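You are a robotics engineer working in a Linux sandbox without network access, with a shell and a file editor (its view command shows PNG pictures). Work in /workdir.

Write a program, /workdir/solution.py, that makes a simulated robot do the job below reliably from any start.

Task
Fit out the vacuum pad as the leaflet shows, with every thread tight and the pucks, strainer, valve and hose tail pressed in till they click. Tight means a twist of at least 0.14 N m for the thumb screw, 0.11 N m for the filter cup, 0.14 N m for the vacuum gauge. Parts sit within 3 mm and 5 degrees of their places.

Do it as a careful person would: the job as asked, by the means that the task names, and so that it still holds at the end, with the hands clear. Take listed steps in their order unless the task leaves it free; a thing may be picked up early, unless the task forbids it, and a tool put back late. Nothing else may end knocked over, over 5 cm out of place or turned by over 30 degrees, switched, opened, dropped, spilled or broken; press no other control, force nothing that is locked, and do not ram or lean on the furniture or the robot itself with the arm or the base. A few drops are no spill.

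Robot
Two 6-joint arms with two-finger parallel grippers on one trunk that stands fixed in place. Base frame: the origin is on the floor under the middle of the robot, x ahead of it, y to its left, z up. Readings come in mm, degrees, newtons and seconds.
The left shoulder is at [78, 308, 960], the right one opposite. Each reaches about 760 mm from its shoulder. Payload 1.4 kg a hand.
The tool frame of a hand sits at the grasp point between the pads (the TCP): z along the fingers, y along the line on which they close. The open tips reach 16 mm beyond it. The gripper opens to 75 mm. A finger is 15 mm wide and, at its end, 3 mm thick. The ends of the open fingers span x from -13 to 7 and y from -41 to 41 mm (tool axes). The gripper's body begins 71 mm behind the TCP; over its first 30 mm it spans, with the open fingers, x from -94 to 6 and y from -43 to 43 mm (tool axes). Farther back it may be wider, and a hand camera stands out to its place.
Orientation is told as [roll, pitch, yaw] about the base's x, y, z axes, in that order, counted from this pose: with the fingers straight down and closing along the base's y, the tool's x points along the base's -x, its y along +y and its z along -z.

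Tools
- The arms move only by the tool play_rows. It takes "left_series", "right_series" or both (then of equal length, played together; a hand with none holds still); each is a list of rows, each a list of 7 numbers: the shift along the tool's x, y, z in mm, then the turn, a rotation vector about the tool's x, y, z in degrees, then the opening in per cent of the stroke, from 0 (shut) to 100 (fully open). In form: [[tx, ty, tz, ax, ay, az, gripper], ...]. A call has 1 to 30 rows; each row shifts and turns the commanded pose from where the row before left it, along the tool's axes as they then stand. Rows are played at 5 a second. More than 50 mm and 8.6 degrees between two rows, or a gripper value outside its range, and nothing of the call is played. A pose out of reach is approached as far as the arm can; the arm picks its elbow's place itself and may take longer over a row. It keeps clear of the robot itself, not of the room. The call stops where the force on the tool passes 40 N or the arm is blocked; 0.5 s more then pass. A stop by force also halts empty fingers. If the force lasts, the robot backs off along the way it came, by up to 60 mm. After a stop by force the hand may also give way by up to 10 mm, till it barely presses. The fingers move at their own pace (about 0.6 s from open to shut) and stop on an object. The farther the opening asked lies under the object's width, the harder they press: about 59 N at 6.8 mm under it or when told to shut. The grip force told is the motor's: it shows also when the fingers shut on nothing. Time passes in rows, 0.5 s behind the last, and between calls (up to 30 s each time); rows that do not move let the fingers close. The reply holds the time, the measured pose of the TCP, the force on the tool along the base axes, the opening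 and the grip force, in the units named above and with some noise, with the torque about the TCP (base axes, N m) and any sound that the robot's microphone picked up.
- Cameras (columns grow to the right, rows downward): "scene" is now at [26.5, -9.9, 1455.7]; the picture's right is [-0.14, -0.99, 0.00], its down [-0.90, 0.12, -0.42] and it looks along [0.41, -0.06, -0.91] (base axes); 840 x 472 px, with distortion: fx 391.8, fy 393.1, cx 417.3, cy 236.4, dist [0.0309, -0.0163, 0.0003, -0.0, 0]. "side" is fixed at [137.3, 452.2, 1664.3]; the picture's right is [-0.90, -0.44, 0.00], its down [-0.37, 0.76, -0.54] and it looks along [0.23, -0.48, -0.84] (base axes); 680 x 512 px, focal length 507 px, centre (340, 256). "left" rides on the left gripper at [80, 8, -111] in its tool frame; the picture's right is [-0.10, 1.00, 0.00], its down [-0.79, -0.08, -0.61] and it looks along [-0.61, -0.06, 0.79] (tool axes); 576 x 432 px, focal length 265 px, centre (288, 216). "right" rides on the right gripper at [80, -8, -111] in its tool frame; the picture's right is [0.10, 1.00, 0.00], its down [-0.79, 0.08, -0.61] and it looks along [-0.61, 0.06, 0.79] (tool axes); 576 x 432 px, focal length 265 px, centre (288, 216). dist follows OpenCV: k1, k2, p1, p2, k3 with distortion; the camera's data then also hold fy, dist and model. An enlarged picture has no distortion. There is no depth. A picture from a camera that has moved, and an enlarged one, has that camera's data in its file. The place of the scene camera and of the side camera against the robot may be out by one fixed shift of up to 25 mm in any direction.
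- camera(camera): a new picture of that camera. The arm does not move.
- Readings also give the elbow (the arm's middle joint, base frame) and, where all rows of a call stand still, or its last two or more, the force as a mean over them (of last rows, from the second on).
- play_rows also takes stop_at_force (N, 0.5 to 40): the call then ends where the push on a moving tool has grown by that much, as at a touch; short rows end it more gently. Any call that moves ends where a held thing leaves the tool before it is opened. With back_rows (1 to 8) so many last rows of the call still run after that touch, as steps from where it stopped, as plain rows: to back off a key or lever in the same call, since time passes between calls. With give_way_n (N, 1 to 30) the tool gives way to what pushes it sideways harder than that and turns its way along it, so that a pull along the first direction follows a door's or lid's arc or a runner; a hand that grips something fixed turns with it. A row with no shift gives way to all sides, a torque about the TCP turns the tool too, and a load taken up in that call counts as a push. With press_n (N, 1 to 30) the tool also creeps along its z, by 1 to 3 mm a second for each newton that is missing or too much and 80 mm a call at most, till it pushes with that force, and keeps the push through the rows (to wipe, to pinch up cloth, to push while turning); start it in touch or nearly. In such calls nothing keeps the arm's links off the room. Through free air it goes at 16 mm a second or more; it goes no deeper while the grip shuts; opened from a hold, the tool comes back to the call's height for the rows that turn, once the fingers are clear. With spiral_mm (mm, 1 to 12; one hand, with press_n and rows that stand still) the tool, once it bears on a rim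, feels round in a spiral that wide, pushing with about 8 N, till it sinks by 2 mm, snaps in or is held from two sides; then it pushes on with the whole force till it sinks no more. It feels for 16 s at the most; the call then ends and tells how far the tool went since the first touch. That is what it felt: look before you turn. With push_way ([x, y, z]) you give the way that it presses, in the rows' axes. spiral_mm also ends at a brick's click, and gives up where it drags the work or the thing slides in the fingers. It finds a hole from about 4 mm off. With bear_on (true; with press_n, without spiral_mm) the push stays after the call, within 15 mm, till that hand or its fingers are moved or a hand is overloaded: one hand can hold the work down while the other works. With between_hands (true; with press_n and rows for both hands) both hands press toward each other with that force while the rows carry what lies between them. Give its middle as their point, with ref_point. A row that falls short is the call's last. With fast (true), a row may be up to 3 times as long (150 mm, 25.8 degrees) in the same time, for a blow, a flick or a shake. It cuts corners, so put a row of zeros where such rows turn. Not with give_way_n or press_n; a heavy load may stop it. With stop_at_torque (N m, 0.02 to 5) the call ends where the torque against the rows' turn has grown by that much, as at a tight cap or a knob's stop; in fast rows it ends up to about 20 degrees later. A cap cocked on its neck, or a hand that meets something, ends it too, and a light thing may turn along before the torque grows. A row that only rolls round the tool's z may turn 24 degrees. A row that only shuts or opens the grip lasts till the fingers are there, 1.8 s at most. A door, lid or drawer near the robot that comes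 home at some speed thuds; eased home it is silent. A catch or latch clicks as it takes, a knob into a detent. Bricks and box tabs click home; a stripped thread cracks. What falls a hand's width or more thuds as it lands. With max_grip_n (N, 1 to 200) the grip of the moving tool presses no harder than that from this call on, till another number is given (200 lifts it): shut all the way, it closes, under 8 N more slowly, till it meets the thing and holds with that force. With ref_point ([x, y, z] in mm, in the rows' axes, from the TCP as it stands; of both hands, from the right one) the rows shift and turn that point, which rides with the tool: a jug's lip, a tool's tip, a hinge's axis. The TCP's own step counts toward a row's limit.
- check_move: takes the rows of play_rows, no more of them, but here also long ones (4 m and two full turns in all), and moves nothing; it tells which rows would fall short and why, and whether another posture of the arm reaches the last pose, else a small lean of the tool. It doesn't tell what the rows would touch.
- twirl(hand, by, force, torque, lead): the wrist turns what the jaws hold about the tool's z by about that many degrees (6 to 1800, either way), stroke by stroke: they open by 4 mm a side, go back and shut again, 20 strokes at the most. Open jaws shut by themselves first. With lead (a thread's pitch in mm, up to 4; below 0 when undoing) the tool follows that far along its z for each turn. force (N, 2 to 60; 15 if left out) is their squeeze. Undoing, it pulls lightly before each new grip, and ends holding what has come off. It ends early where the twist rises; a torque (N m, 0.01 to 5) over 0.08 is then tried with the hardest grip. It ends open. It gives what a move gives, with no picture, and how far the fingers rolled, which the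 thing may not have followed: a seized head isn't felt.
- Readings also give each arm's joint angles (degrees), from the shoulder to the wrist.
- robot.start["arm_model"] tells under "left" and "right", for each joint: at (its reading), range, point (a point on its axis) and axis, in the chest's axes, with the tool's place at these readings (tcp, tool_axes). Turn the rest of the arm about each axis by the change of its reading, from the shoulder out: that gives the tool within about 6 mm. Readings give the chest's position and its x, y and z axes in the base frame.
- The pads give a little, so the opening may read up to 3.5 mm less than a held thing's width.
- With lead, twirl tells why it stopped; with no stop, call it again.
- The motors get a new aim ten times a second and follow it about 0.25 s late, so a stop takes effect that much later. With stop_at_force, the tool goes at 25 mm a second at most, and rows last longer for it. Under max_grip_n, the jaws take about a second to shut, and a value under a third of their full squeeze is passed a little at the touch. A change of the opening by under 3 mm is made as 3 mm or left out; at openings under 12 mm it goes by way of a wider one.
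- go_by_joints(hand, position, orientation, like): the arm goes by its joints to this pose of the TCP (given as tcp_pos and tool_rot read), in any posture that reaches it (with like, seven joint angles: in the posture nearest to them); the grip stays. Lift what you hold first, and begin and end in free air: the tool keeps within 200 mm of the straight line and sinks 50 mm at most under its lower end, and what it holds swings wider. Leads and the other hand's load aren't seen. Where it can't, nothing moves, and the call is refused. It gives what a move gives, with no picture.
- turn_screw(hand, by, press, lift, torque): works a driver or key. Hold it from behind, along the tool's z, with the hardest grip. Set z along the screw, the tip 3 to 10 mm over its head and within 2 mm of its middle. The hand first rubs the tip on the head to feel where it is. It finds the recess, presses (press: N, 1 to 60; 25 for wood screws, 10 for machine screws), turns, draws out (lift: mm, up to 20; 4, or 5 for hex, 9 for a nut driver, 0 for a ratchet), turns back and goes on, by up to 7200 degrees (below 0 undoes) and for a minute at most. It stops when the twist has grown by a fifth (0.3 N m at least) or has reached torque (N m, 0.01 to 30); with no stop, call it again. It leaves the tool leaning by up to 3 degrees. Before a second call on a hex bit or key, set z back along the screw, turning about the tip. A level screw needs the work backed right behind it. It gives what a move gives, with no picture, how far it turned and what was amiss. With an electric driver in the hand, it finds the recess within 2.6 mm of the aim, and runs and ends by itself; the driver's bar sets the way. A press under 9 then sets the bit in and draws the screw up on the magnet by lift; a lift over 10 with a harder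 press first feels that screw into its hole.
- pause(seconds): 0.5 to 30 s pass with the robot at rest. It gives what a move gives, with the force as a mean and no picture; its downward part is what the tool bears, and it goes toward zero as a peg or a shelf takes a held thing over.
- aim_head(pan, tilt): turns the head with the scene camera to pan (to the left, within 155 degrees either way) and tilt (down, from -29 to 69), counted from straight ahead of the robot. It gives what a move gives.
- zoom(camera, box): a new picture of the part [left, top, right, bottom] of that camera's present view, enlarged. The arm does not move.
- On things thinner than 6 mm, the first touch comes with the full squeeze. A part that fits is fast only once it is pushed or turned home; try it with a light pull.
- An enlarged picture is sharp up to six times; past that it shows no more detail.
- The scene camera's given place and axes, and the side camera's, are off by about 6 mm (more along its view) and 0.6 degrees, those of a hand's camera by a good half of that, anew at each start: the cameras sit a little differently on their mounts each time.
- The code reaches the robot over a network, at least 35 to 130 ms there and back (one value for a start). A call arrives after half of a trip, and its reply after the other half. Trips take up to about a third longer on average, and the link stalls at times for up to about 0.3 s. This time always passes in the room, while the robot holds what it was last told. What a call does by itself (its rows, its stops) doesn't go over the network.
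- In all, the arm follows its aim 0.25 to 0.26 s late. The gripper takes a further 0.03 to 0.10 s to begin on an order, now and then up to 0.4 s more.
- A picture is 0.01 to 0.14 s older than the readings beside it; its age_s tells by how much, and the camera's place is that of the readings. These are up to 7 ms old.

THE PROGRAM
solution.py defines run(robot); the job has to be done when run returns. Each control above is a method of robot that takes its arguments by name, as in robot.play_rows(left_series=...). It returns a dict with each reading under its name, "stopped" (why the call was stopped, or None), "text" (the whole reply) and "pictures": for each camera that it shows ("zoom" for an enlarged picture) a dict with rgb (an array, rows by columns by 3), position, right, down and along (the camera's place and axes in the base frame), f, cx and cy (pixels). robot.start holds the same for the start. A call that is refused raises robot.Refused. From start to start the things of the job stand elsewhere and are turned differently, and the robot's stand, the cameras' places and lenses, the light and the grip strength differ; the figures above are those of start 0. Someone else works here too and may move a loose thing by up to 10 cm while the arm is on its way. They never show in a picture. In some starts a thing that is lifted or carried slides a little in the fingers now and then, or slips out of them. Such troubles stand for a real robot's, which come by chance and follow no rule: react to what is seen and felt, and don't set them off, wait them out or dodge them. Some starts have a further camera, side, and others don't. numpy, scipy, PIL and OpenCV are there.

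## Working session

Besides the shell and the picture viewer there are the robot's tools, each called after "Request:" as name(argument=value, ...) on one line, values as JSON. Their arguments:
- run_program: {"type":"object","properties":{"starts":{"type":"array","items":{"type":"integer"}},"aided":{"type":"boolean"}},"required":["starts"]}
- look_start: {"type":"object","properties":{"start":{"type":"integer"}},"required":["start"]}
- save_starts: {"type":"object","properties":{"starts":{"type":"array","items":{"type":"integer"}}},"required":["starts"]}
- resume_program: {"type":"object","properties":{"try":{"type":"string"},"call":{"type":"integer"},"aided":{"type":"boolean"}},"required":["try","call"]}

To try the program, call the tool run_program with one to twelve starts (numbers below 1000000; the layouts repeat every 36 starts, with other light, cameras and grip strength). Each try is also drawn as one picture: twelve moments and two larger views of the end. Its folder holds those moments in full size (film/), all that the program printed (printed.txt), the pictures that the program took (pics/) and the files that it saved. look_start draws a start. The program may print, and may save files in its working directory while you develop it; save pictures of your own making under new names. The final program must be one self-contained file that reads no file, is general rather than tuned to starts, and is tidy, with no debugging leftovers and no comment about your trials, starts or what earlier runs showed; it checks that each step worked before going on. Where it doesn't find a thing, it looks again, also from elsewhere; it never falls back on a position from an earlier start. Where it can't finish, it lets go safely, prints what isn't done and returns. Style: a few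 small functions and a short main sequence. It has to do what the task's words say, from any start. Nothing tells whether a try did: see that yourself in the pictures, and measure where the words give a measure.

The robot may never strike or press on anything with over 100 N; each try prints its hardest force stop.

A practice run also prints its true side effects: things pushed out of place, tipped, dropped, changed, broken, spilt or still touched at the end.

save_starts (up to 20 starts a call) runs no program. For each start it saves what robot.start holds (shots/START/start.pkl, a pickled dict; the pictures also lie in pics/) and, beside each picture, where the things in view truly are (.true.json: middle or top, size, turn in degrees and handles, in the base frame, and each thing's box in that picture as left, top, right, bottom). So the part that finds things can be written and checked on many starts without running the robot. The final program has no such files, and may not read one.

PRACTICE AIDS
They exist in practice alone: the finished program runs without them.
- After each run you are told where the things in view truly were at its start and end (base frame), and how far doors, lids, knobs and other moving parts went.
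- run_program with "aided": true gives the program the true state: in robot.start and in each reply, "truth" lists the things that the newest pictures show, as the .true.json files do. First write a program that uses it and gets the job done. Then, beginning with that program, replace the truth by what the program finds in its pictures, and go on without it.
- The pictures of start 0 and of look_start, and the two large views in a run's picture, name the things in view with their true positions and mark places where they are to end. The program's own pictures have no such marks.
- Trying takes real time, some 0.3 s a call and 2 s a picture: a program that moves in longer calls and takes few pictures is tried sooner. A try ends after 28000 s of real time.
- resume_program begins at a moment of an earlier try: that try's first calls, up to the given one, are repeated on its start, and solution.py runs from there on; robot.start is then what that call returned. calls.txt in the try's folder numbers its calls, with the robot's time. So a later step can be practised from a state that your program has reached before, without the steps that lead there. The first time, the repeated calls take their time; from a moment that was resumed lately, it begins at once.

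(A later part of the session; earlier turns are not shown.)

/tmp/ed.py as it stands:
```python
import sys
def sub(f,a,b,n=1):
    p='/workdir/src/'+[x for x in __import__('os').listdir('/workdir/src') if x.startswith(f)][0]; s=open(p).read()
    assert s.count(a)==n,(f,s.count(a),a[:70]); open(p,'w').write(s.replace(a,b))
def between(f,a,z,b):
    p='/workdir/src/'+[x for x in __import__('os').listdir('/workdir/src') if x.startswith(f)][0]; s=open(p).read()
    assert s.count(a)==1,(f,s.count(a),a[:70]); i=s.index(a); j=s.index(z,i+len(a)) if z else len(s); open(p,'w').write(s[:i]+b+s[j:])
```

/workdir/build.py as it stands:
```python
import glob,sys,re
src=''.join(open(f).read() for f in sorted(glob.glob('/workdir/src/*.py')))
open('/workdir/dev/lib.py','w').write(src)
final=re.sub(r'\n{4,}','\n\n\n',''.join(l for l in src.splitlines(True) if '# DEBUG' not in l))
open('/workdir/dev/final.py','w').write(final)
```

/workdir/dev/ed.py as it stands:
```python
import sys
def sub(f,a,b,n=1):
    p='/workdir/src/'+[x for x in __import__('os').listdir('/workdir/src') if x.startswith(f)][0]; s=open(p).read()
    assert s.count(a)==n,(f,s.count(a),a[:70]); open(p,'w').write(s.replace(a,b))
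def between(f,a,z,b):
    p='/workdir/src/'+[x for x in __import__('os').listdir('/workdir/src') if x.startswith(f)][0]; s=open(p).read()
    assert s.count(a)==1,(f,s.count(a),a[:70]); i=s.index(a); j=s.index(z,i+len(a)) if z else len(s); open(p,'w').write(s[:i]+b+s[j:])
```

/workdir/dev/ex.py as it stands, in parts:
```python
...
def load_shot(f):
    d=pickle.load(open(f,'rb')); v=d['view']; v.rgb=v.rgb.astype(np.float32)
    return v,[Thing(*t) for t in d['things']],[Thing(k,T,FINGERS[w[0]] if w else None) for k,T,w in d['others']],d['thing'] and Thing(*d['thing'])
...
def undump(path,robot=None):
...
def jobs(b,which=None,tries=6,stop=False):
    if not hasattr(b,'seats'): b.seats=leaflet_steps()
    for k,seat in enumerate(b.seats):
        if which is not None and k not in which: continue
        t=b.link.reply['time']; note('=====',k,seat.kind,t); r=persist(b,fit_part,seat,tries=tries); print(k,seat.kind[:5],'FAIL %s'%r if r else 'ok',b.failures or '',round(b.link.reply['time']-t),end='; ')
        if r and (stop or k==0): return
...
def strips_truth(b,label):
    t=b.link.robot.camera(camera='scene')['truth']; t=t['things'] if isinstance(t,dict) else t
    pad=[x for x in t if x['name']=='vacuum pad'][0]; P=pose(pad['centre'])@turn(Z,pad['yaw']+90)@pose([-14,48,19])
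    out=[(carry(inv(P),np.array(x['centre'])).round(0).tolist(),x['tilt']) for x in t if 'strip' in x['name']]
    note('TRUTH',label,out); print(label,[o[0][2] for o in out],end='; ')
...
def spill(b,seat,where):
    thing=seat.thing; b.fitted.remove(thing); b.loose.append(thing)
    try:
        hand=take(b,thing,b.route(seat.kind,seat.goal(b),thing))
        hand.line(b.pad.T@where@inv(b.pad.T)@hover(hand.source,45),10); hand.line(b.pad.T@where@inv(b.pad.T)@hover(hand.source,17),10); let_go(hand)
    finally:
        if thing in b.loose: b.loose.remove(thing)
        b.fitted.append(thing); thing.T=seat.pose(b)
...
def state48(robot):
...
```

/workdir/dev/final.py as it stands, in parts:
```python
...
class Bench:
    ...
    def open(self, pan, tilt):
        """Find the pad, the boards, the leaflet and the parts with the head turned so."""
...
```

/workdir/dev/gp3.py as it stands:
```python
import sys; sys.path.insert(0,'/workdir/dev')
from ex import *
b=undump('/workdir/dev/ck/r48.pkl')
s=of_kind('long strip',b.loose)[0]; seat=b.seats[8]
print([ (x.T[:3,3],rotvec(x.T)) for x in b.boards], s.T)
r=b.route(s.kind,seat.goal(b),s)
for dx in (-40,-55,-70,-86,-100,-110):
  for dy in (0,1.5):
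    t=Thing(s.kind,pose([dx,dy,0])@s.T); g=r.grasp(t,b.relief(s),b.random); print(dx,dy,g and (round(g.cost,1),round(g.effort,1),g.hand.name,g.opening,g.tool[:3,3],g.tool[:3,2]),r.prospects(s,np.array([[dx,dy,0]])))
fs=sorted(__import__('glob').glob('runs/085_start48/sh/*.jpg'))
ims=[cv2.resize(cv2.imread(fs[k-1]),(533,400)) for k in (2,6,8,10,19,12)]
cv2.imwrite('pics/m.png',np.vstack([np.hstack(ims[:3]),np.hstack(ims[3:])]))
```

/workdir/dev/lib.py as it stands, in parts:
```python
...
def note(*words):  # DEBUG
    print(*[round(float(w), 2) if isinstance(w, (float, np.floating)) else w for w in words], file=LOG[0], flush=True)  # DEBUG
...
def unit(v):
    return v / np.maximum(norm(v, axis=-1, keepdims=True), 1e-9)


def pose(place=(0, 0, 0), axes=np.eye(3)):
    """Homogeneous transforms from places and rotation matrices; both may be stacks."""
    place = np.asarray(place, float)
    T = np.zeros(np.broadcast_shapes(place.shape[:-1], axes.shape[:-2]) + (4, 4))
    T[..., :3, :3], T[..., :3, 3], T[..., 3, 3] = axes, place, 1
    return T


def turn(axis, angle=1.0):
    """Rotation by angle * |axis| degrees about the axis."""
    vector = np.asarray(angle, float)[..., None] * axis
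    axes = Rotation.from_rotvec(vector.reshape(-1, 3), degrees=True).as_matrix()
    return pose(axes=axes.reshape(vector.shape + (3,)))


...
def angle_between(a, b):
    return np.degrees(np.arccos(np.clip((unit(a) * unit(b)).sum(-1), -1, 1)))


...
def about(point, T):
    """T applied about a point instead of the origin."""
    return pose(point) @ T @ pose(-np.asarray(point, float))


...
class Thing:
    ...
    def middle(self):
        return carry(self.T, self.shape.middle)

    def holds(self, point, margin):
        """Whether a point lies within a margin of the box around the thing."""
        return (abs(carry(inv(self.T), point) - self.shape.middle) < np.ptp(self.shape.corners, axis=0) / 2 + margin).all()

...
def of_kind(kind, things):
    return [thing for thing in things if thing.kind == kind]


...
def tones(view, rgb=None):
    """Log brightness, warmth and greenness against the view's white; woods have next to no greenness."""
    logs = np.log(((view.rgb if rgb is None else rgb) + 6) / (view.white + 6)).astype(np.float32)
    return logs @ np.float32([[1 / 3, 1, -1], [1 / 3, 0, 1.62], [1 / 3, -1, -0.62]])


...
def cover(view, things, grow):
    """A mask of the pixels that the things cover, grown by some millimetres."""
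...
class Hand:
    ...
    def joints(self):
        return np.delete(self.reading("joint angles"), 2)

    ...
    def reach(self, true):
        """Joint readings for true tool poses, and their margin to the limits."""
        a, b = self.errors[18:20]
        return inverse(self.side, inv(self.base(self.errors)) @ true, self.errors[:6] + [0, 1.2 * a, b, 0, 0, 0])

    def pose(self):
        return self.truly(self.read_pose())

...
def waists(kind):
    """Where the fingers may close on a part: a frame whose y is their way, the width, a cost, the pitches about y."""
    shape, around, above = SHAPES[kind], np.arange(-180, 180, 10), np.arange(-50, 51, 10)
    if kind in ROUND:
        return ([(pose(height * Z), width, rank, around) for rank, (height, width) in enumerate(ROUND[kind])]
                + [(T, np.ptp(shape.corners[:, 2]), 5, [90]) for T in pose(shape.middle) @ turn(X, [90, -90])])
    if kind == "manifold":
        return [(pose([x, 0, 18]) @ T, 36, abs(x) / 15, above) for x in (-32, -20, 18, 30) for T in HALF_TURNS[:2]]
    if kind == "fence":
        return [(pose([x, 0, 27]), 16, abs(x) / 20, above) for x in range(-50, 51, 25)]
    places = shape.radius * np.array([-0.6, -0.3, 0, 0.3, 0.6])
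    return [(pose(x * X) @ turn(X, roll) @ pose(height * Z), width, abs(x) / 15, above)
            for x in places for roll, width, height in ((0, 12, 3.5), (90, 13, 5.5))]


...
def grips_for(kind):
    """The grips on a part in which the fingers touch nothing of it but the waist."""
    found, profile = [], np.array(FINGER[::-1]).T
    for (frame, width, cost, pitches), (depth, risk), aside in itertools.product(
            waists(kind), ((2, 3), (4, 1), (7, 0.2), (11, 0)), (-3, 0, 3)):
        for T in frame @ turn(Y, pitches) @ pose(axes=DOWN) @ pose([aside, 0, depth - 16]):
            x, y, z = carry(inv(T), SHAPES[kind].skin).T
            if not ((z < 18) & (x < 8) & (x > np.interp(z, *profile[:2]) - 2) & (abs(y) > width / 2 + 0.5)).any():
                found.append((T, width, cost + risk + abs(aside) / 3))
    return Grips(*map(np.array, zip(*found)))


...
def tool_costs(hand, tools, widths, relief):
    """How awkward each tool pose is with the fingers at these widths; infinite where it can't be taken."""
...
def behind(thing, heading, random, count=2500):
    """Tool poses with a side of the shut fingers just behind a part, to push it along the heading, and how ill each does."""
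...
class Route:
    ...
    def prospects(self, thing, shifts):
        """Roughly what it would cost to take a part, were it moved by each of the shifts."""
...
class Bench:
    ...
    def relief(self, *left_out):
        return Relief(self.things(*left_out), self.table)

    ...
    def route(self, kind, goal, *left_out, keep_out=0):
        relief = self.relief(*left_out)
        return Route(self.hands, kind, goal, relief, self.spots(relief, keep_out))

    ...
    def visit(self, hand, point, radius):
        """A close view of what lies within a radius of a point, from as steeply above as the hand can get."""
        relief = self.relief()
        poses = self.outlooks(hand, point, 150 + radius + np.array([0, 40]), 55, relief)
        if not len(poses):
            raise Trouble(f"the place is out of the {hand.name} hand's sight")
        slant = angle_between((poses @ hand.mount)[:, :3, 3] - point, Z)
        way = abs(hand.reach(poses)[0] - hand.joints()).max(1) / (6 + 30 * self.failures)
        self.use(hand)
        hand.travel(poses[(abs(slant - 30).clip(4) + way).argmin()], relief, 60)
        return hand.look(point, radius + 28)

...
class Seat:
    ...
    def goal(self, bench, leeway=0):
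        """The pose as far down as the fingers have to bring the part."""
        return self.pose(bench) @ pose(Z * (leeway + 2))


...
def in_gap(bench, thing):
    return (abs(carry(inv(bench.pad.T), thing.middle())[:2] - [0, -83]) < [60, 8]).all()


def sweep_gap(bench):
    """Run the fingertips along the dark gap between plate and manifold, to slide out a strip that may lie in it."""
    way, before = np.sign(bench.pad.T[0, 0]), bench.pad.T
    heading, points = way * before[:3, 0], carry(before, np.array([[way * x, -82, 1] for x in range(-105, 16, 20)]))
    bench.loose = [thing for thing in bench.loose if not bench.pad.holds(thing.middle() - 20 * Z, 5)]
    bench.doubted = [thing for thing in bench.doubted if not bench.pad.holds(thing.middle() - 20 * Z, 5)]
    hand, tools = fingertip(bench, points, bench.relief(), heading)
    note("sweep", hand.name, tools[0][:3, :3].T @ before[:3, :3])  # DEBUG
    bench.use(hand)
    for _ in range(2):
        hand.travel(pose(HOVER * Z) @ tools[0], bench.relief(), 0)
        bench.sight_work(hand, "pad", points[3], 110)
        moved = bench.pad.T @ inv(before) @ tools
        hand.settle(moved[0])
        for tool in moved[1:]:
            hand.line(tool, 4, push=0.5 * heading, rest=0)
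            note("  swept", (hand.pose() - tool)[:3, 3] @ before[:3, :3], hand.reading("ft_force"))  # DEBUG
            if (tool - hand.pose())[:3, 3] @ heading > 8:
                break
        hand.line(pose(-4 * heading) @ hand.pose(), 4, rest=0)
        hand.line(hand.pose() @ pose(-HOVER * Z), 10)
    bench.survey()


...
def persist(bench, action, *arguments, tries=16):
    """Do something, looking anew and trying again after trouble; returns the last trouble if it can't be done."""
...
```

View /workdir/pics/m.png

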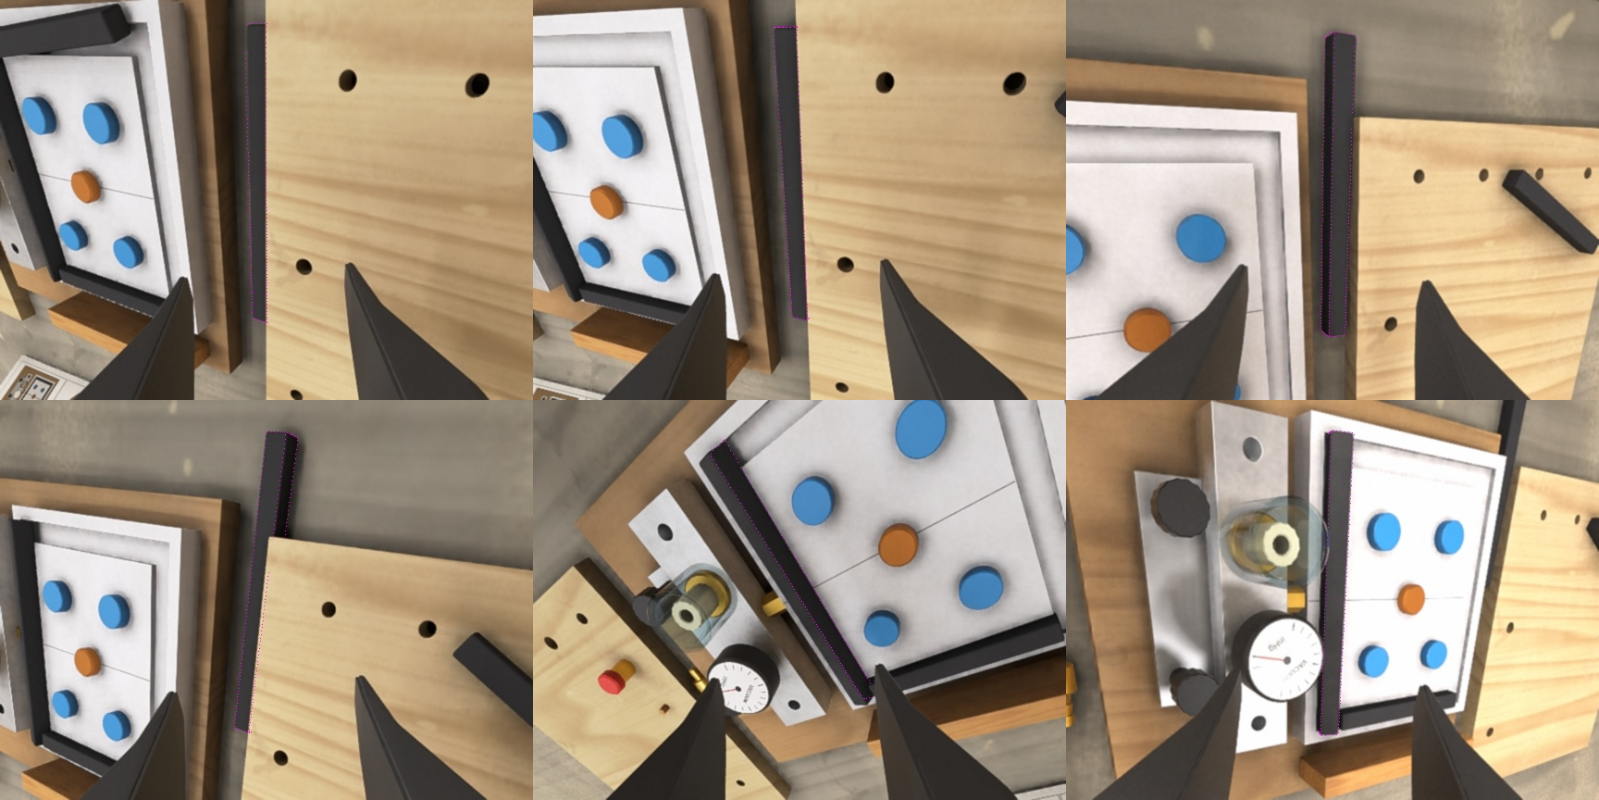

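```bash
cd /workdir/dev; cat > p91.py <<'EOF'
from ed import *
sub('f','''    places = shape.radius * np.array([-0.6, -0.3, 0, 0.3, 0.6])
''','''    places = shape.radius * np.linspace(-0.6, 0.6, 13)
''')
sub('f','''(11, 0)), (-3, 0, 3)):''','''(11, 0)), [0] if "strip" in kind else [-3, 0, 3]):''')
sub('h','''    bench.loose = [thing for thing in bench.loose if not bench.pad.holds(thing.middle() - 20 * Z, 5)]
''','''    bench.loose = [thing for thing in bench.loose if not in_gap(bench, thing)]
''')
EOF
python3 p91.py; cd /workdir; python3 build.py; sed -i '/^fs=/,$d' dev/gp3.py; OMP_NUM_THREADS=1 python3 dev/gp3.py
cat > solution.py <<'EOF'
import sys; sys.path.insert(0,'/workdir/dev'); from ex import *
class Got(Exception): pass
@safe
def run(robot):
    b=state48(robot)
    for t in list(b.loose):
        if 'strip' in t.kind: b.loose.remove(t); b.fitted.append(t)
    seat=b.seats[9]
    note('===== spill'); spill(b,seat,pose([0,-22,0])@about([0,-60,18],turn(X,-20))); persist(b,stand_back,tries=2); strips_truth(b,'spilled')
    persist(b,review,[seat],tries=2); print('done?',seat.done)
    def put(*a): raise Got()
    seat.put=put
    jobs(b,[9],tries=5); persist(b,stand_back,tries=2); strips_truth(b,'9')
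EOF
```

```text
[(array([410.5, 240.7, 740.2]), array([-0. ,  0. , -0.3])), (array([ 407.9, -319.3,  740.2]), array([ 0. , -0.1, -0.2]))] [[  1.    0.    0.  360.6]
 [ -0.    1.    0.  117.8]
 [ -0.   -0.    1.  746.2]
 [  0.    0.    0.    1. ]]
-40 0 None [53.]
-40 1.5 None [53.2]
-55 0 None [56.]
-55 1.5 None [56.3]
-70 0 None [59.]
-70 1.5 None [59.3]
-86 0 None [62.1]
-86 1.5 None [62.4]
-100 0 (np.float64(14.8), np.float64(13.4), 'right', np.int64(19), array([262.9, 117.8, 761.5]), array([-0.2,  0. , -1. ])) [13.7]
-100 1.5 (np.float64(14.4), np.float64(13.0), 'right', np.int64(19), array([262.9, 119.3, 761.5]), array([-0.2,  0. , -1. ])) [13.4]
-110 0 None [62.3]
-110 1.5 None [62.6]
```

Request:
resume_program(try="078_start48", call=1467, aided=true)

```text
start 48: the program ran to its end; ended at 1973 s after 7 calls; force stops 0; side effects: none; picture: runs/086_start48/film.png
truly, at the start (base frame, mm): vacuum pad middle [430.0, -40.0, 758.0], turned -90.0 degrees; long seal strip middle [460.0, 330.0, 764.0], turned -90.0 degrees; long seal strip middle [460.0, 286.0, 764.0], turned -90.0 degrees; short seal strip middle [302.0, 142.0, 764.0], turned 66.0 degrees; short seal strip middle [460.0, 198.0, 764.0], turned -90.0 degrees; wooden fence middle [460.0, 150.0, 770.0], turned 0.0 degrees; manifold block middle [530.0, -406.0, 778.0], turned -140.0 degrees; filter cartridge middle [418.0, -240.0, 770.0], turned -90.0 degrees; thumb screw middle [320.0, -350.0, 767.0], turned -90.0 degrees; thumb screw middle [337.0, -447.0, 748.0], turned -36.0 degrees; bronze strainer middle [320.0, -295.0, 758.0], turned -90.0 degrees; support puck middle [286.0, 405.0, 748.0], turned -176.0 degrees; support puck middle [320.0, 265.0, 757.0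], turned -90.0 degrees; support puck middle [320.0, 215.0, 757.0], turned -90.0 degrees; support puck middle [424.0, 366.0, 748.0], turned -61.0 degrees; filter cup middle [472.0, -240.0, 778.0], turned -90.0 degrees
truly, at the end (base frame, mm): vacuum pad middle [394.0, -40.0, 758.0], turned -90.0 degrees; long seal strip middle [380.0, -52.0, 779.0], turned -90.0 degrees; long seal strip middle [381.0, 117.0, 746.0], turned 53.0 degrees; short seal strip middle [303.0, 10.0, 782.0], turned 4.0 degrees; short seal strip middle [455.0, 8.0, 779.0], turned 180.0 degrees; wooden fence middle [494.0, 7.0, 772.0], turned -90.0 degrees; manifold block middle [380.0, -102.0, 780.0], turned -90.0 degrees; filter cartridge middle [352.0, -101.0, 802.0], turned 134.0 degrees; thumb screw middle [420.0, -138.0, 775.0], turned 141.0 degrees; thumb screw middle [340.0, -137.0, 775.0], turned 88.0 degrees; bronze strainer middle [380.0, 8.0, 777.0], turned -150.0 degrees; support puck middle [419.0, 34.0, 777.0], turned -177.0 degrees; support puck middle [342.0, -19.0, 777.0], turned -45.0 degrees; support puck middle [343.0, 35.0, 777.0], turned 0.0 degrees; support puck middle [418.0, -20.0, 777.0], turned -91.0 degrees; filter cup middle [352.0, -101.0, 804.0], turned -152.0 degrees
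ERR Trouble('the long strip is not where it was') [(9, 'run'), (97, 'spill'), (1640, 'take'), (1543, 'inspect'), (1534, 'confirm')]
cpu 4
```

```bash
cd /workdir; cat runs/086_start48/log.txt | cut -c1-150; cat > dev/gp4.py <<'EOF'
import sys; sys.path.insert(0,'/workdir/dev')
from ex import *
b=undump('/workdir/dev/ck/r48.pkl')
print([h.white for h in b.hands])
s=of_kind('long strip',b.loose)[0]; seat=b.seats[8]
r=b.route(s.kind,seat.goal(b),s); relief=b.relief()
for sg in (1,-1):
    sh=np.outer(np.arange(20,221,20),sg*s.T[:3,0]); print(sg,r.prospects(s,sh))
    tools,flaws=behind(s,unit(sh[0]),b.random)
    for h in b.hands:
        c=tool_costs(h,tools,[0],relief); k=(c+flaws).argmin(); print(h.name,np.isfinite(c).sum(),c[k],flaws[k],tools[k][:3,3],tools[k][:3,2])
import glob
for f in sorted(glob.glob('runs/086_start48/sh/*.pkl'))+sorted(glob.glob('runs/085_start48/sh/01[24]*.pkl')):
    v,th,ot,t=load_shot(f); m=cover(v,th,0); print(f,v.white,np.median(v.rgb[m>0],0),np.median(tones(v)[m>0],0))
EOF
OMP_NUM_THREADS=1 python3 dev/gp4.py; grep -n "def tones" -A28 src/c_vision*; cp runs/086_start48/sh/001_inspect.jpg pics/m.jpg
```

```text
===== spill
anchor right [-2.5  0.3  0.4 -0.  -0.2 -0.1]
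 rest/free 0.58 0.58 0.48 [ 0.2 -0.5  0.7]
   #1 inspect
 substance 0.69
 seen long strip 0.4 4.4 [-1.   2.4  0.1] 0.01
ERR Trouble('the long strip is not where it was') [(9, 'run'), (97, 'spill'), (1640, 'take'), (1543, 'inspect'), (1534, 'confirm')]
[array([203.5, 200.9, 201.8], dtype=float32), array([205.8, 200.5, 199.8], dtype=float32)]
1 [40.3 44.1 48.6 53.1 57.6 62.2 66.8 10.1  7.9  9.   7.3]
left 50 1.5192388596849773 2.4621128146411655 [269.4 115.8 764.8] [ 0.  -0.2 -1. ]
right 19 3.651992844700489 1.4588199124473622 [269.6 109.2 761.5] [-0.   0.4 -0.9]
-1 [48.9 53.  57.1 11.7 10.9 10.4 16.4 18.8 19.8 55.2 54.2]
left 78 1.2334546234323382 1.3699945260881314 [451.1 113.4 759.7] [ 0.4 -0.1 -0.9]
right 13 3.2673238201327344 1.4051311609460986 [450.9 110.3 759. ] [ 0.5  0.3 -0.8]
runs/086_start48/sh/001_inspect.pkl [205.8 200.5 199.8] [76.3 72.9 72.4] [-1.  0. -0.]
runs/085_start48/sh/012_inspect.pkl [205.8 200.5 199.8] [76.  72.9 73. ] [-1.  0. -0.]
runs/085_start48/sh/014_inspect.pkl [205.8 200.5 199.8] [74.6 71.6 71.4] [-1.  0. -0.]
112:def tones(view, rgb=None):
113-    """Log brightness, warmth and greenness against the view's white; woods have next to no greenness."""
114-    logs = np.log(((view.rgb if rgb is None else rgb) + 6) / (view.white + 6)).astype(np.float32)
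115-    return logs @ np.float32([[1 / 3, 1, -1], [1 / 3, 0, 1.62], [1 / 3, -1, -0.62]])
116-
117-
118-COLOURS = {  # ranges of brightness, warmth and greenness
119-    "metal": [(-0.6, 0.5), (-0.06, 0.08), (-0.04, 0.04)], "steel": [(-0.9, 0.5), (-0.1, 0.25), (-0.05, 0.06)],
120-    "wood": [(-1.4, -0.2), (0.45, 0.72), (-0.08, 0.05)], "pine": [(-1.0, 0.1), (0.3, 0.5), (-0.01, 0.14)],
121-    "beech": [(-1.8, -0.1), (0.72, 1.08), (-0.08, 0.05)], "bronze": [(-1.9, -0.3), (1.08, 2), (-0.15, 0.1)],
122-    "brass": [(-1.8, 0.2), (0.6, 2.2), (0.18, 0.9)], "cream": [(-0.7, 0.6), (0, 0.5), (0, 0.16)],
123-    "black": [(-3.5, -1.25), (-0.15, 0.42), (-0.08, 0.08)], "dark": [(-3.5, -1.0), (-0.2, 0.3), (-0.1, 0.1)],
124-    "blue": [(-2.2, 0), (-2.5, -0.65), (0.1, 1.2)], "red": [(-2.2, 0), (0.5, 2.5), (-2.5, -0.5)],
125-    "clear": [(-2, 0.3), (-0.2, 0.55), (0.02, 0.3)], "paper": [(-0.45, 0.5), (-0.05, 0.15), (-0.04, 0.06)],
126-}
127-
128-
129-def likeness(tone, material, close=False):
130-    """From 0 to 1, how much the tones look like the material; from close by, gloss and shade tell more."""
131-    low, high = np.array(COLOURS[material], np.float32).T
132-    slack = np.float32([0.4, 0.18, 0.025 + (high - low)[2] / 10] if close else [0.2, 0.06, 0.02])
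133-    return np.exp(-(tone - tone.clip(low, high)) ** 2 @ slack ** -2)
134-
135-
136-def patch(view, point, half, pitch):
137-    """A square view about the point, half mm to each side and with pitch mm to a pixel; from close by it is level."""
138-    size, sight = 2 * int(half / pitch) + 1, point - view.eye
139-    axis = -Z if norm(sight) < 2 * half else unit(sight)
140-    C = about(view.eye, swing(view.C[:3, 2], axis)) @ view.C
```

View /workdir/pics/m.jpg

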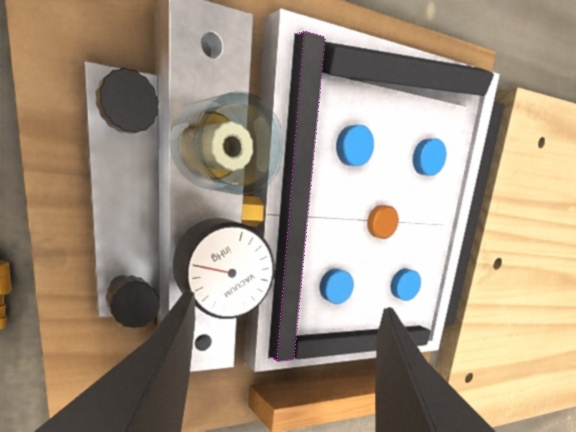

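```bash
cd /workdir/dev; cat > p92.py <<'EOF'
from ed import *
sub('f','''    places = shape.radius * np.linspace(-0.6, 0.6, 13)
''','''    places = shape.radius * np.array([-0.6, -0.3, 0, 0.3, 0.6])
''')
sub('f','''(11, 0)), [0] if "strip" in kind else [-3, 0, 3]):''','''(11, 0)), (-3, 0, 3)):''')
sub('g','''        """A close view of what lies within a radius of a point, from as steeply above as the hand can get."""''',
'''        """A close view of what lies within a radius of a point, from well above and after each failure from another side."""''')
sub('g','''        slant = angle_between((poses @ hand.mount)[:, :3, 3] - point, Z)
        way = abs(hand.reach(poses)[0] - hand.joints()).max(1) / (6 + 30 * self.failures)
''','''        eyes = unit((poses @ hand.mount)[:, :3, 3] - point)
        way = abs(hand.reach(poses)[0] - hand.joints()).max(1) / (6 + 30 * self.failures)
        side = 12 * eyes @ turn(Z, 137.5 * self.failures)[:3, 0] * (self.failures > 0)
''')
sub('g','''(abs(slant - 30).clip(4) + way).argmin()''','''(abs(angle_between(eyes, Z) - 30).clip(4) + way + side).argmin()''')
EOF
python3 p92.py; cd /workdir; python3 build.py; grep -n "def unit" -A3 src/a_geo*; sed -i "s/    note('===== spill');/    b.failures=10; note('===== spill');/" solution.py; cat solution.py
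```

```text
39:def unit(v):
40-    return v / np.maximum(norm(v, axis=-1, keepdims=True), 1e-9)
41-
42-
import sys; sys.path.insert(0,'/workdir/dev'); from ex import *
class Got(Exception): pass
@safe
def run(robot):
    b=state48(robot)
    for t in list(b.loose):
        if 'strip' in t.kind: b.loose.remove(t); b.fitted.append(t)
    seat=b.seats[9]
    b.failures=10; note('===== spill'); spill(b,seat,pose([0,-22,0])@about([0,-60,18],turn(X,-20))); persist(b,stand_back,tries=2); strips_truth(b,'spilled')
    persist(b,review,[seat],tries=2); print('done?',seat.done)
    def put(*a): raise Got()
    seat.put=put
    jobs(b,[9],tries=5); persist(b,stand_back,tries=2); strips_truth(b,'9')
```

Request:
resume_program(try="078_start48", call=1467, aided=true)

```text
start 48: the program ran to its end; ended at 2337 s after 253 calls; force stops 0; side effects: vp seal0 is still touched; picture: runs/087_start48/film.png
truly, at the start (base frame, mm): vacuum pad middle [430.0, -40.0, 758.0], turned -90.0 degrees; long seal strip middle [460.0, 330.0, 764.0], turned -90.0 degrees; long seal strip middle [460.0, 286.0, 764.0], turned -90.0 degrees; short seal strip middle [302.0, 142.0, 764.0], turned 66.0 degrees; short seal strip middle [460.0, 198.0, 764.0], turned -90.0 degrees; wooden fence middle [460.0, 150.0, 770.0], turned 0.0 degrees; manifold block middle [530.0, -406.0, 778.0], turned -140.0 degrees; filter cartridge middle [418.0, -240.0, 770.0], turned -90.0 degrees; thumb screw middle [320.0, -350.0, 767.0], turned -90.0 degrees; thumb screw middle [337.0, -447.0, 748.0], turned -36.0 degrees; bronze strainer middle [320.0, -295.0, 758.0], turned -90.0 degrees; support puck middle [286.0, 405.0, 748.0], turned -176.0 degrees; support puck middle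 [320.0, 265.0, 757.0], turned -90.0 degrees; support puck middle [320.0, 215.0, 757.0], turned -90.0 degrees; support puck middle [424.0, 366.0, 748.0], turned -61.0 degrees; filter cup middle [472.0, -240.0, 778.0], turned -90.0 degrees
truly, at the end (base frame, mm): vacuum pad middle [394.0, -40.0, 758.0], turned -90.0 degrees; long seal strip middle [469.0, -77.0, 805.0], turned -92.0 degrees; long seal strip middle [381.0, 117.0, 746.0], turned 53.0 degrees; short seal strip middle [303.0, 10.0, 782.0], turned 4.0 degrees; short seal strip middle [455.0, 8.0, 779.0], turned 180.0 degrees; wooden fence middle [494.0, 7.0, 772.0], turned -90.0 degrees; manifold block middle [380.0, -102.0, 780.0], turned -90.0 degrees; filter cartridge middle [352.0, -101.0, 802.0], turned 134.0 degrees; thumb screw middle [420.0, -138.0, 775.0], turned 141.0 degrees; thumb screw middle [340.0, -137.0, 775.0], turned 88.0 degrees; bronze strainer middle [381.0, 8.0, 777.0], turned -150.0 degrees; support puck middle [419.0, 34.0, 777.0], turned -177.0 degrees; support puck middle [342.0, -19.0, 777.0], turned -45.0 degrees; support puck middle [343.0, 35.0, 777.0], turned 0.0 degrees; support puck middle [418.0, -20.0, 777.0], turned -91.0 degrees; filter cup middle [352.0, -101.0, 804.0], turned -152.0 degrees
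spilled [5.0, -31.0, 5.0, 2.0]; done? False
Trying again, as the long strip is not where it was
Trying again, as the long strip is not where it was
Trying again, as the long strip is not where it was
ERR Got() [(13, 'run'), (57, 'jobs'), (2347, 'persist'), (2285, 'fit_part'), (11, 'put')]
cpu 133
```

```bash
cd /workdir; grep -v "settle\|  lay\|poke\|anchor" runs/087_start48/log.txt | cut -c1-170 | head -120; python3 - <<'EOF'
import glob,cv2,numpy as np
fs=sorted(glob.glob('/workdir/runs/087_start48/sh/*.jpg')); fs=[f for f in fs if 'survey' not in f][2:11]
ims=[cv2.putText(cv2.resize(cv2.imread(f),(533,400)),f.split('/')[-1],(4,20),0,0.6,(0,255,255),2) for f in fs]; ims+=[ims[0]*0]*(-len(ims)%3)
cv2.imwrite('/workdir/pics/m.png',np.vstack([np.hstack(ims[k:k+3]) for k in range(0,len(ims),3)]))
EOF
```

```text
===== spill
 rest/free 0.63 0.63 1.79 [-0.4 -0.6 -1.3]
   #1 inspect
 substance 0.81
 seen long strip 0.63 4.09 [ 1.2  0.7 -0.7] 0.19
take long strip right 5.58 4.88 tilt 10.16 12 28
   #2 hover
 substance 0.97
 seen long strip 0.64 4.44 [ 1.2 -1.8  0.1] 0.44
 grip 10.5 [-0.2  0.6 -0.4  0.1 -0.1  0. ]
 lifted 10.79 [-0.1, -0.5, -0.9]
 strip width 10.45 12
 held 0.75 [-1.1 -0.1  0.5  0.   0.   0.1]
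TRUTH spilled [([1.0, -85.0, 5.0], 11), ([1.0, 109.0, -31.0], 90), ([-77.0, 2.0, 5.0], 20), ([75.0, 0.0, 2.0], 0)]
 work pad 0.67 [ 0.   2.1 -0.1  0.  -0.2  0. ]
measure long strip 0.18 [ 3.4  4.1 -0.3  0.1 -0.1  0.1]
   TRUE long strip [  1. -85.   5.] 0.0 11
   #3 measure
 work pad 0.67 [ 0.2 -0.2  0.4  0.1  0.1  0.1]
measure long strip 0.18 [ 3.2  3.  -0.6 -0.1 -0.4  0.2]
   TRUE long strip [  1. -85.   5.] 0.0 11
   #4 measure
===== 9 long strip 2013.1
found long strip 0.61 [360.1 -77.1  26.5] 2.45
   #5 survey
 rest/free 0.43 0.67 11.3 [-3.8  7.3  0.8]
   #6 inspect
 substance 0.43
 seen long strip 0.18 1.2 [-2.2  1.4  0. ] 2.45
TROUBLE the long strip is not where it was 2039.2
found long strip 0.59 [350.2 -75.3  43.2] 0.67
   #7 survey
 rest/free 0.46 0.56 1.76 [-1.3  2.7 -4.5]
   #8 inspect
 substance 0.57
 seen long strip 0.26 4.11 [ 0.2  4.2 -2.5] 15.03
TROUBLE the long strip is not where it was 2122.1
found long strip 0.53 [360.3 -76.8  26.3] 1.01
   #9 survey
sweep right [[ 0.  -1.  -0.2]
 [-1.   0.  -0.2]
 [ 0.2  0.2 -1. ]]
 work pad 0.63 [-0.4  0.3 -0.3 -0.1 -0.   0.1]
  swept [1.4 0.8 0.9] [-1.4, -0.7, 0.3]
  swept [1.9 1.  0.7] [-0.2, -1.2, -0.3]
  swept [2.2 1.  1.1] [-1.8, -1.3, 0.6]
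  swept [-4.   0.7 -0.5] [-2.8, -0.9, 0.7]
  swept [-2.8 -0.1 -0.6] [-1.3, -0.6, -0.1]
  swept [3.  1.4 1.4] [-0.6, -0.8, 0.6]
 work pad 0.68 [ 0.2  0.1 -0.5  0.   0.   0.1]
  swept [2.4 2.2 0.9] [-0.9, -1.0, 0.3]
  swept [3.4 1.4 0.9] [-0.2, -1.1, -0.6]
  swept [2.8 1.9 1. ] [-1.1, -0.2, 0.6]
  swept [2.1 0.9 0.8] [-1.8, -1.9, 0.8]
  swept [2.9 0.7 1.5] [-1.0, -2.1, 0.1]
  swept [2.9 2.  1.5] [-2.8, -1.0, 0.7]
found long strip 0.84 [450.6 -75.5  26.3] 4.33
   #10 survey
 rest/free 0.61 0.59 1.76 [ 0.2 -0.6 -1. ]
   #11 inspect
 substance 0.63
 seen long strip 0.39 4.22 [-1.3 -0.7  0. ] 0.48
TROUBLE the long strip is not where it was 2210.8
found long strip 0.71 [450.7 -75.5  26.2] 4.3
   #12 survey
 rest/free 0.81 0.82 1.97 [-0.6 -1.8  3.4]
   #13 inspect
 substance 0.74
 seen long strip 0.6 2.98 [-0.6  1.7  0.3] 0.07
take long strip right 9.56 8.79 tilt 10.01 12 28
   #14 hover
 substance 1
 seen long strip 0.72 6.19 [ 1.9 -0.7  0.1] 0.04
 grip 10.5 [ 1.2 -0.7  2.9 -0.   0.   0.1]
 lifted 6.45 [-0.8, -0.7, -0.9]
 strip width 10.45 12
 held 0.66 [-0.3 -0.   0.3  0.   0.1  0. ]
ERR Got() [(13, 'run'), (57, 'jobs'), (2347, 'persist'), (2285, 'fit_part'), (11, 'put')]
```

View /workdir/pics/m.png

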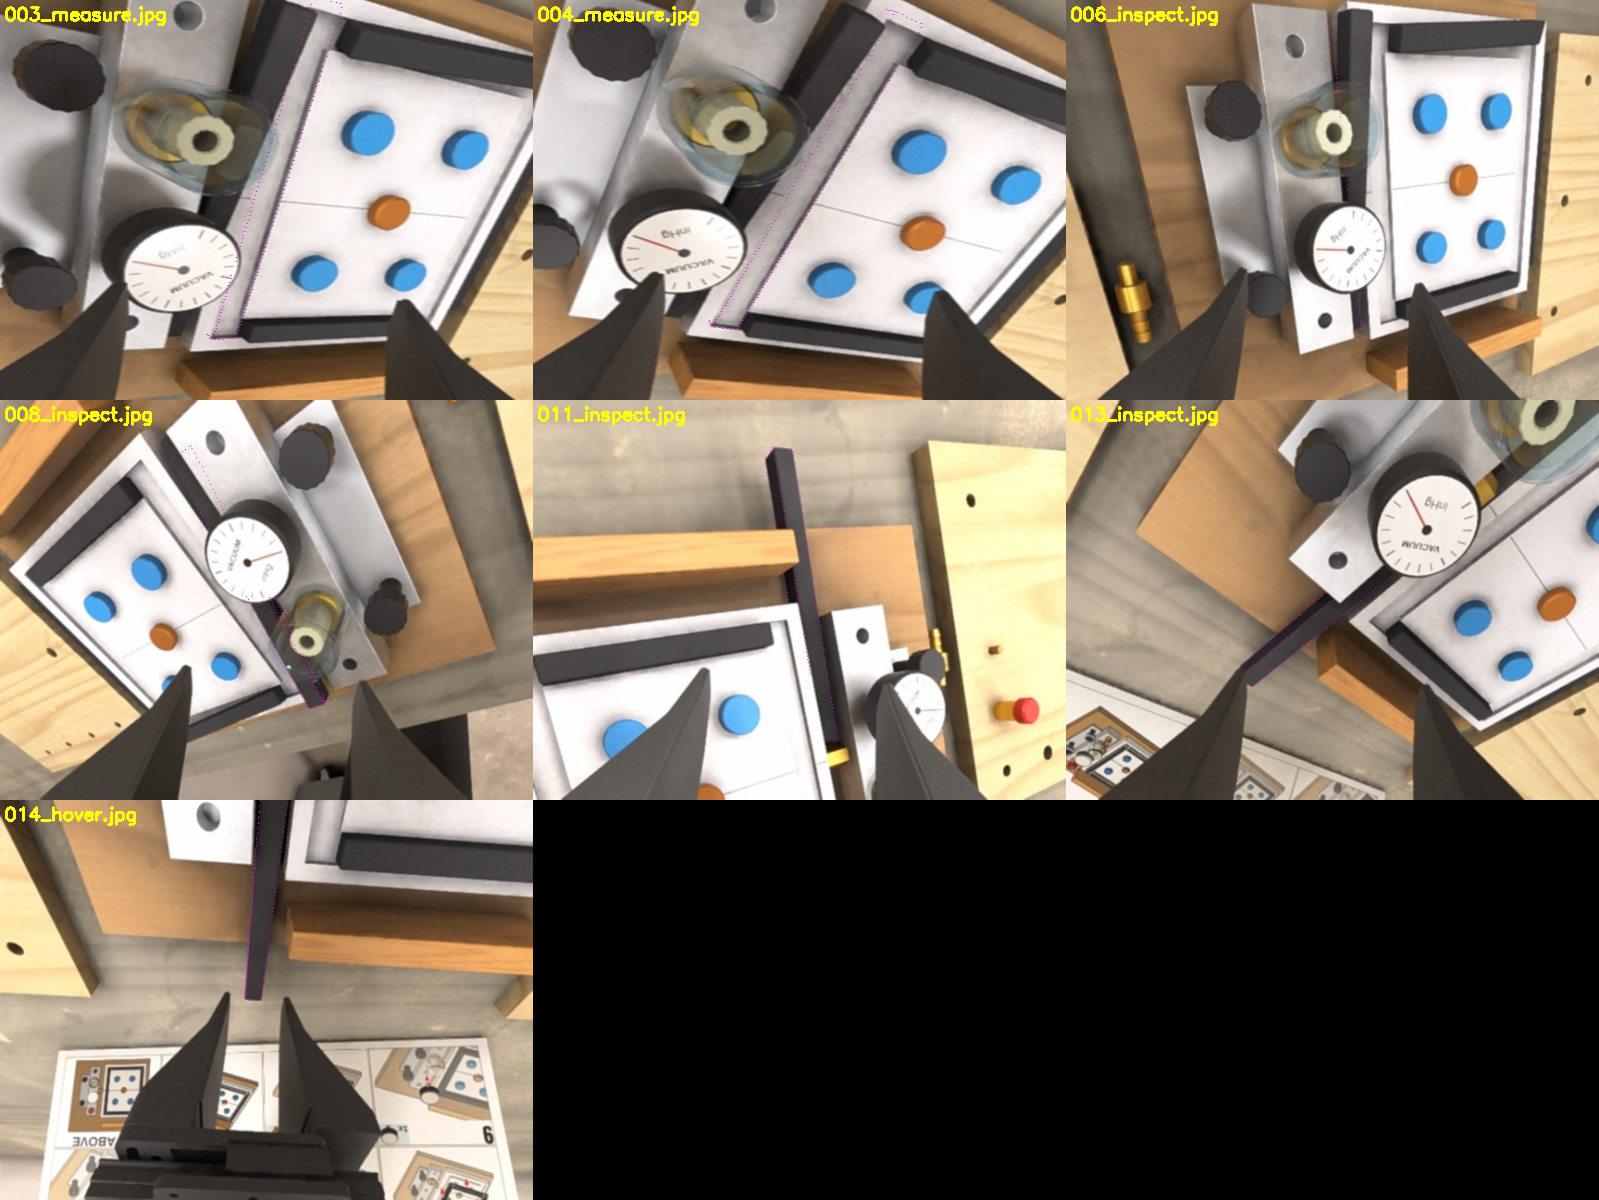

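```bash
cd /workdir; python3 build.py; cp dev/final.py dev/final_088.py; cp -r src dev/src_088; cp dev/final.py solution.py; python3 -c "import ast;ast.parse(open('solution.py').read())"; grep -c "" solution.py; grep -n "DEBUG\|note(\|shot(" solution.py | head; diff dev/final_078.py solution.py
```

```text
2320
1261c1261
<         some = Grips(*(column[::len(grips.T) // 130 + 1] for column in grips))
---
>         some = Grips(*(column[::len(grips.T) * len(shifts) // 45000 + 1] for column in grips))
1272c1272,1273
<         shifts = SPINS[:, None, :3, 0] * np.arange(5, 221, 5)[:, None]
---
>         headings = turn(Z, np.degrees(np.arctan2(thing.T[1, 0], thing.T[0, 0]))) @ SPINS
>         shifts = headings[:, None, :3, 0] * np.arange(5, 221, 5)[:, None]
1486c1487
<         """A close view of what lies within a radius of a point, from as steeply above as the hand can get."""
---
>         """A close view of what lies within a radius of a point, from well above and after each failure from another side."""
1491c1492
<         slant = angle_between((poses @ hand.mount)[:, :3, 3] - point, Z)
---
>         eyes = unit((poses @ hand.mount)[:, :3, 3] - point)
1492a1494
>         side = 12 * eyes @ turn(Z, 137.5 * self.failures)[:3, 0] * (self.failures > 0)
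1494c1496
<         hand.travel(poses[(abs(slant - 30).clip(4) + way).argmin()], relief, 60)
---
>         hand.travel(poses[(abs(angle_between(eyes, Z) - 30).clip(4) + way + side).argmin()], relief, 60)
1555a1558
> EASY_GRIP = 10  # newtons, at which a part can right itself in the fingers instead of jolting the work
1779a1783,1784
>             if seat.kind in ("cartridge", "gauge"):
>                 hand.grip(0, EASY_GRIP)
1925,1927c1930,1934
< def fingertip(bench, points, relief, slant=30):
<     """The best hand and tool poses to have the shut fingertips at these points, in one attitude; or None."""
<     leans = turn(np.array(list(itertools.product(range(-slant, slant + 1, 10), repeat=2))) @ [X, Y])
---
> def fingertip(bench, points, relief, heading=0 * X):
>     """The best hand and tool poses to have the shut fingertips at these points, in one attitude.
> 
>     Given a heading, the fingers' sloping backs do not face that way."""
>     leans = turn(np.array(list(itertools.product(range(-30, 31, 10), repeat=2))) @ [X, Y])
1928a1936
>     attitude = attitude[(attitude[:, :3, 0] @ heading > -0.2) & (attitude[:, :3, 2] @ heading > -0.1)]
1940a1949,1974
> def in_gap(bench, thing):
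>     return (abs(carry(inv(bench.pad.T), thing.middle())[:2] - [0, -83]) < [60, 8]).all()
> 
> 
> def sweep_gap(bench):
>     """Run the fingertips along the dark gap between plate and manifold, to slide out a strip that may lie in it."""
>     way, before = np.sign(bench.pad.T[0, 0]), bench.pad.T
>     heading, points = way * before[:3, 0], carry(before, np.array([[way * x, -82, 1] for x in range(-105, 16, 20)]))
>     bench.loose = [thing for thing in bench.loose if not in_gap(bench, thing)]
>     bench.doubted = [thing for thing in bench.doubted if not bench.pad.holds(thing.middle() - 20 * Z, 5)]
>     hand, tools = fingertip(bench, points, bench.relief(), heading)
>     bench.use(hand)
>     for _ in range(2):
>         hand.travel(pose(HOVER * Z) @ tools[0], bench.relief(), 0)
>         bench.sight_work(hand, "pad", points[3], 110)
>         moved = bench.pad.T @ inv(before) @ tools
>         hand.settle(moved[0])
>         for tool in moved[1:]:
>             hand.line(tool, 4, push=0.5 * heading, rest=0)
>             if (tool - hand.pose())[:3, 3] @ heading > 8:
>                 break
>         hand.line(pose(-4 * heading) @ hand.pose(), 4, rest=0)
>         hand.line(hand.pose() @ pose(-HOVER * Z), 10)
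>     bench.survey()
> 
> 
2178a2213,2215
>     sure = [thing for thing in of_kind(seat.kind, bench.loose) if thing.quality > PARTS[seat.kind].sure and not in_gap(bench, thing)]
>     if "strip" in seat.kind and bench.failures % 4 == 2 and not (seat.thing or sure):
>         sweep_gap(bench)
```

Request:
run_program(starts=[50,51])

```text
start 50: the program ran to its end; ended at 2479 s after 1901 calls; force stops 0; side effects: none; picture: runs/088_start50/film.png
truly, at the start (base frame, mm): vacuum pad middle [480.0, -40.0, 758.0], turned -90.0 degrees; long seal strip middle [510.0, 330.0, 764.0], turned -90.0 degrees; long seal strip middle [514.0, 388.0, 746.0], turned 87.0 degrees; short seal strip middle [510.0, 242.0, 764.0], turned -90.0 degrees; short seal strip middle [510.0, 198.0, 764.0], turned -90.0 degrees; wooden fence middle [510.0, 150.0, 770.0], turned 0.0 degrees; manifold block middle [476.0, -428.0, 778.0], turned -176.0 degrees; filter cartridge middle [407.0, -262.0, 770.0], turned -152.0 degrees; thumb screw middle [370.0, -350.0, 767.0], turned -90.0 degrees; thumb screw middle [350.0, -445.0, 748.0], turned -36.0 degrees; bronze strainer middle [370.0, -295.0, 758.0], turned -90.0 degrees; support puck middle [396.0, 403.0, 748.0], turned 21.0 degrees; support puck middle [336.0, 368.0, 748.0], turned -2.0 degrees; support puck middle [329.0, 215.0, 748.0], turned -134.0 degrees; support puck middle [370.0, 165.0, 757.0], turned -90.0 degrees; filter cup middle [522.0, -240.0, 778.0], turned -90.0 degrees
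truly, at the end (base frame, mm): vacuum pad middle [471.0, -43.0, 758.0], turned -96.0 degrees; long seal strip middle [467.0, 65.0, 779.0], turned -95.0 degrees; long seal strip middle [456.0, -54.0, 779.0], turned 84.0 degrees; short seal strip middle [387.0, 12.0, 779.0], turned 174.0 degrees; short seal strip middle [536.0, -1.0, 779.0], turned 174.0 degrees; wooden fence middle [575.0, -5.0, 772.0], turned -96.0 degrees; manifold block middle [451.0, -103.0, 780.0], turned -96.0 degrees; filter cartridge middle [423.0, -99.0, 802.0], turned -8.0 degrees; thumb screw middle [487.0, -142.0, 775.0], turned -104.0 degrees; thumb screw middle [408.0, -135.0, 775.0], turned -114.0 degrees; bronze strainer middle [462.0, 6.0, 777.0], turned -65.0 degrees; support puck middle [502.0, 29.0, 777.0], turned -29.0 degrees; support puck middle [497.0, -25.0, 777.0], turned 110.0 degrees; support puck middle [421.0, -17.0, 777.0], turned 142.0 degrees; support puck middle [427.0, 36.0, 777.0], turned -126.0 degrees; filter cup middle [423.0, -99.0, 804.0], turned 112.0 degrees
Trying again, as the valve had to be shoved
Trying again, as the screw lies badly in the fingers
Trying again, as the long strip does not go into the groove

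start 51: the program ran to its end; ended at 3065 s after 2222 calls; force stops 0; side effects: none; picture: runs/088_start51/film.png
truly, at the start (base frame, mm): vacuum pad middle [480.0, -40.0, 758.0], turned -90.0 degrees; long seal strip middle [510.0, 330.0, 764.0], turned -90.0 degrees; long seal strip middle [510.0, 286.0, 764.0], turned -90.0 degrees; short seal strip middle [510.0, 242.0, 764.0], turned -90.0 degrees; short seal strip middle [503.0, 205.0, 764.0], turned 81.0 degrees; wooden fence middle [510.0, 150.0, 770.0], turned 0.0 degrees; manifold block middle [583.0, -429.0, 778.0], turned -85.0 degrees; filter cartridge middle [402.0, -191.0, 749.0], turned -175.0 degrees; thumb screw middle [370.0, -350.0, 767.0], turned -90.0 degrees; thumb screw middle [361.0, -470.0, 748.0], turned -8.0 degrees; bronze strainer middle [370.0, -295.0, 758.0], turned -90.0 degrees; support puck middle [454.0, 408.0, 748.0], turned -113.0 degrees; support puck middle [404.0, 397.0, 748.0], turned -53.0 degrees; support puck middle [308.0, 229.0, 748.0], turned 43.0 degrees; support puck middle [370.0, 165.0, 757.0], turned -90.0 degrees; filter cup middle [522.0, -240.0, 778.0], turned -90.0 degrees
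truly, at the end (base frame, mm): vacuum pad middle [481.0, -39.0, 758.0], turned -97.0 degrees; long seal strip middle [466.0, -50.0, 779.0], turned -97.0 degrees; long seal strip middle [481.0, 70.0, 779.0], turned -97.0 degrees; short seal strip middle [398.0, 18.0, 779.0], turned 173.0 degrees; short seal strip middle [547.0, 2.0, 779.0], turned -7.0 degrees; wooden fence middle [586.0, -4.0, 772.0], turned -97.0 degrees; manifold block middle [459.0, -99.0, 780.0], turned -97.0 degrees; filter cartridge middle [431.0, -94.0, 802.0], turned 172.0 degrees; thumb screw middle [495.0, -139.0, 775.0], turned -94.0 degrees; thumb screw middle [415.0, -129.0, 775.0], turned -118.0 degrees; bronze strainer middle [473.0, 10.0, 777.0], turned -52.0 degrees; support puck middle [507.0, -22.0, 777.0], turned -68.0 degrees; support puck middle [514.0, 32.0, 777.0], turned -120.0 degrees; support puck middle [432.0, -12.0, 777.0], turned 153.0 degrees; support puck middle [439.0, 42.0, 777.0], turned -113.0 degrees; filter cup middle [431.0, -94.0, 804.0], turned 105.0 degrees
Trying again, as the fingers missed the long strip
Trying again, as the long strip is not where it was
Trying again, as the long strip is wedged
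Trying again, as the fingers missed the long strip
Trying again, as the long strip is wedged
Trying again, as the fingers missed the long strip
Trying again, as the long strip is wedged
Trying again, as the fingers missed the long strip
Trying again, as the long strip had to be shoved
```

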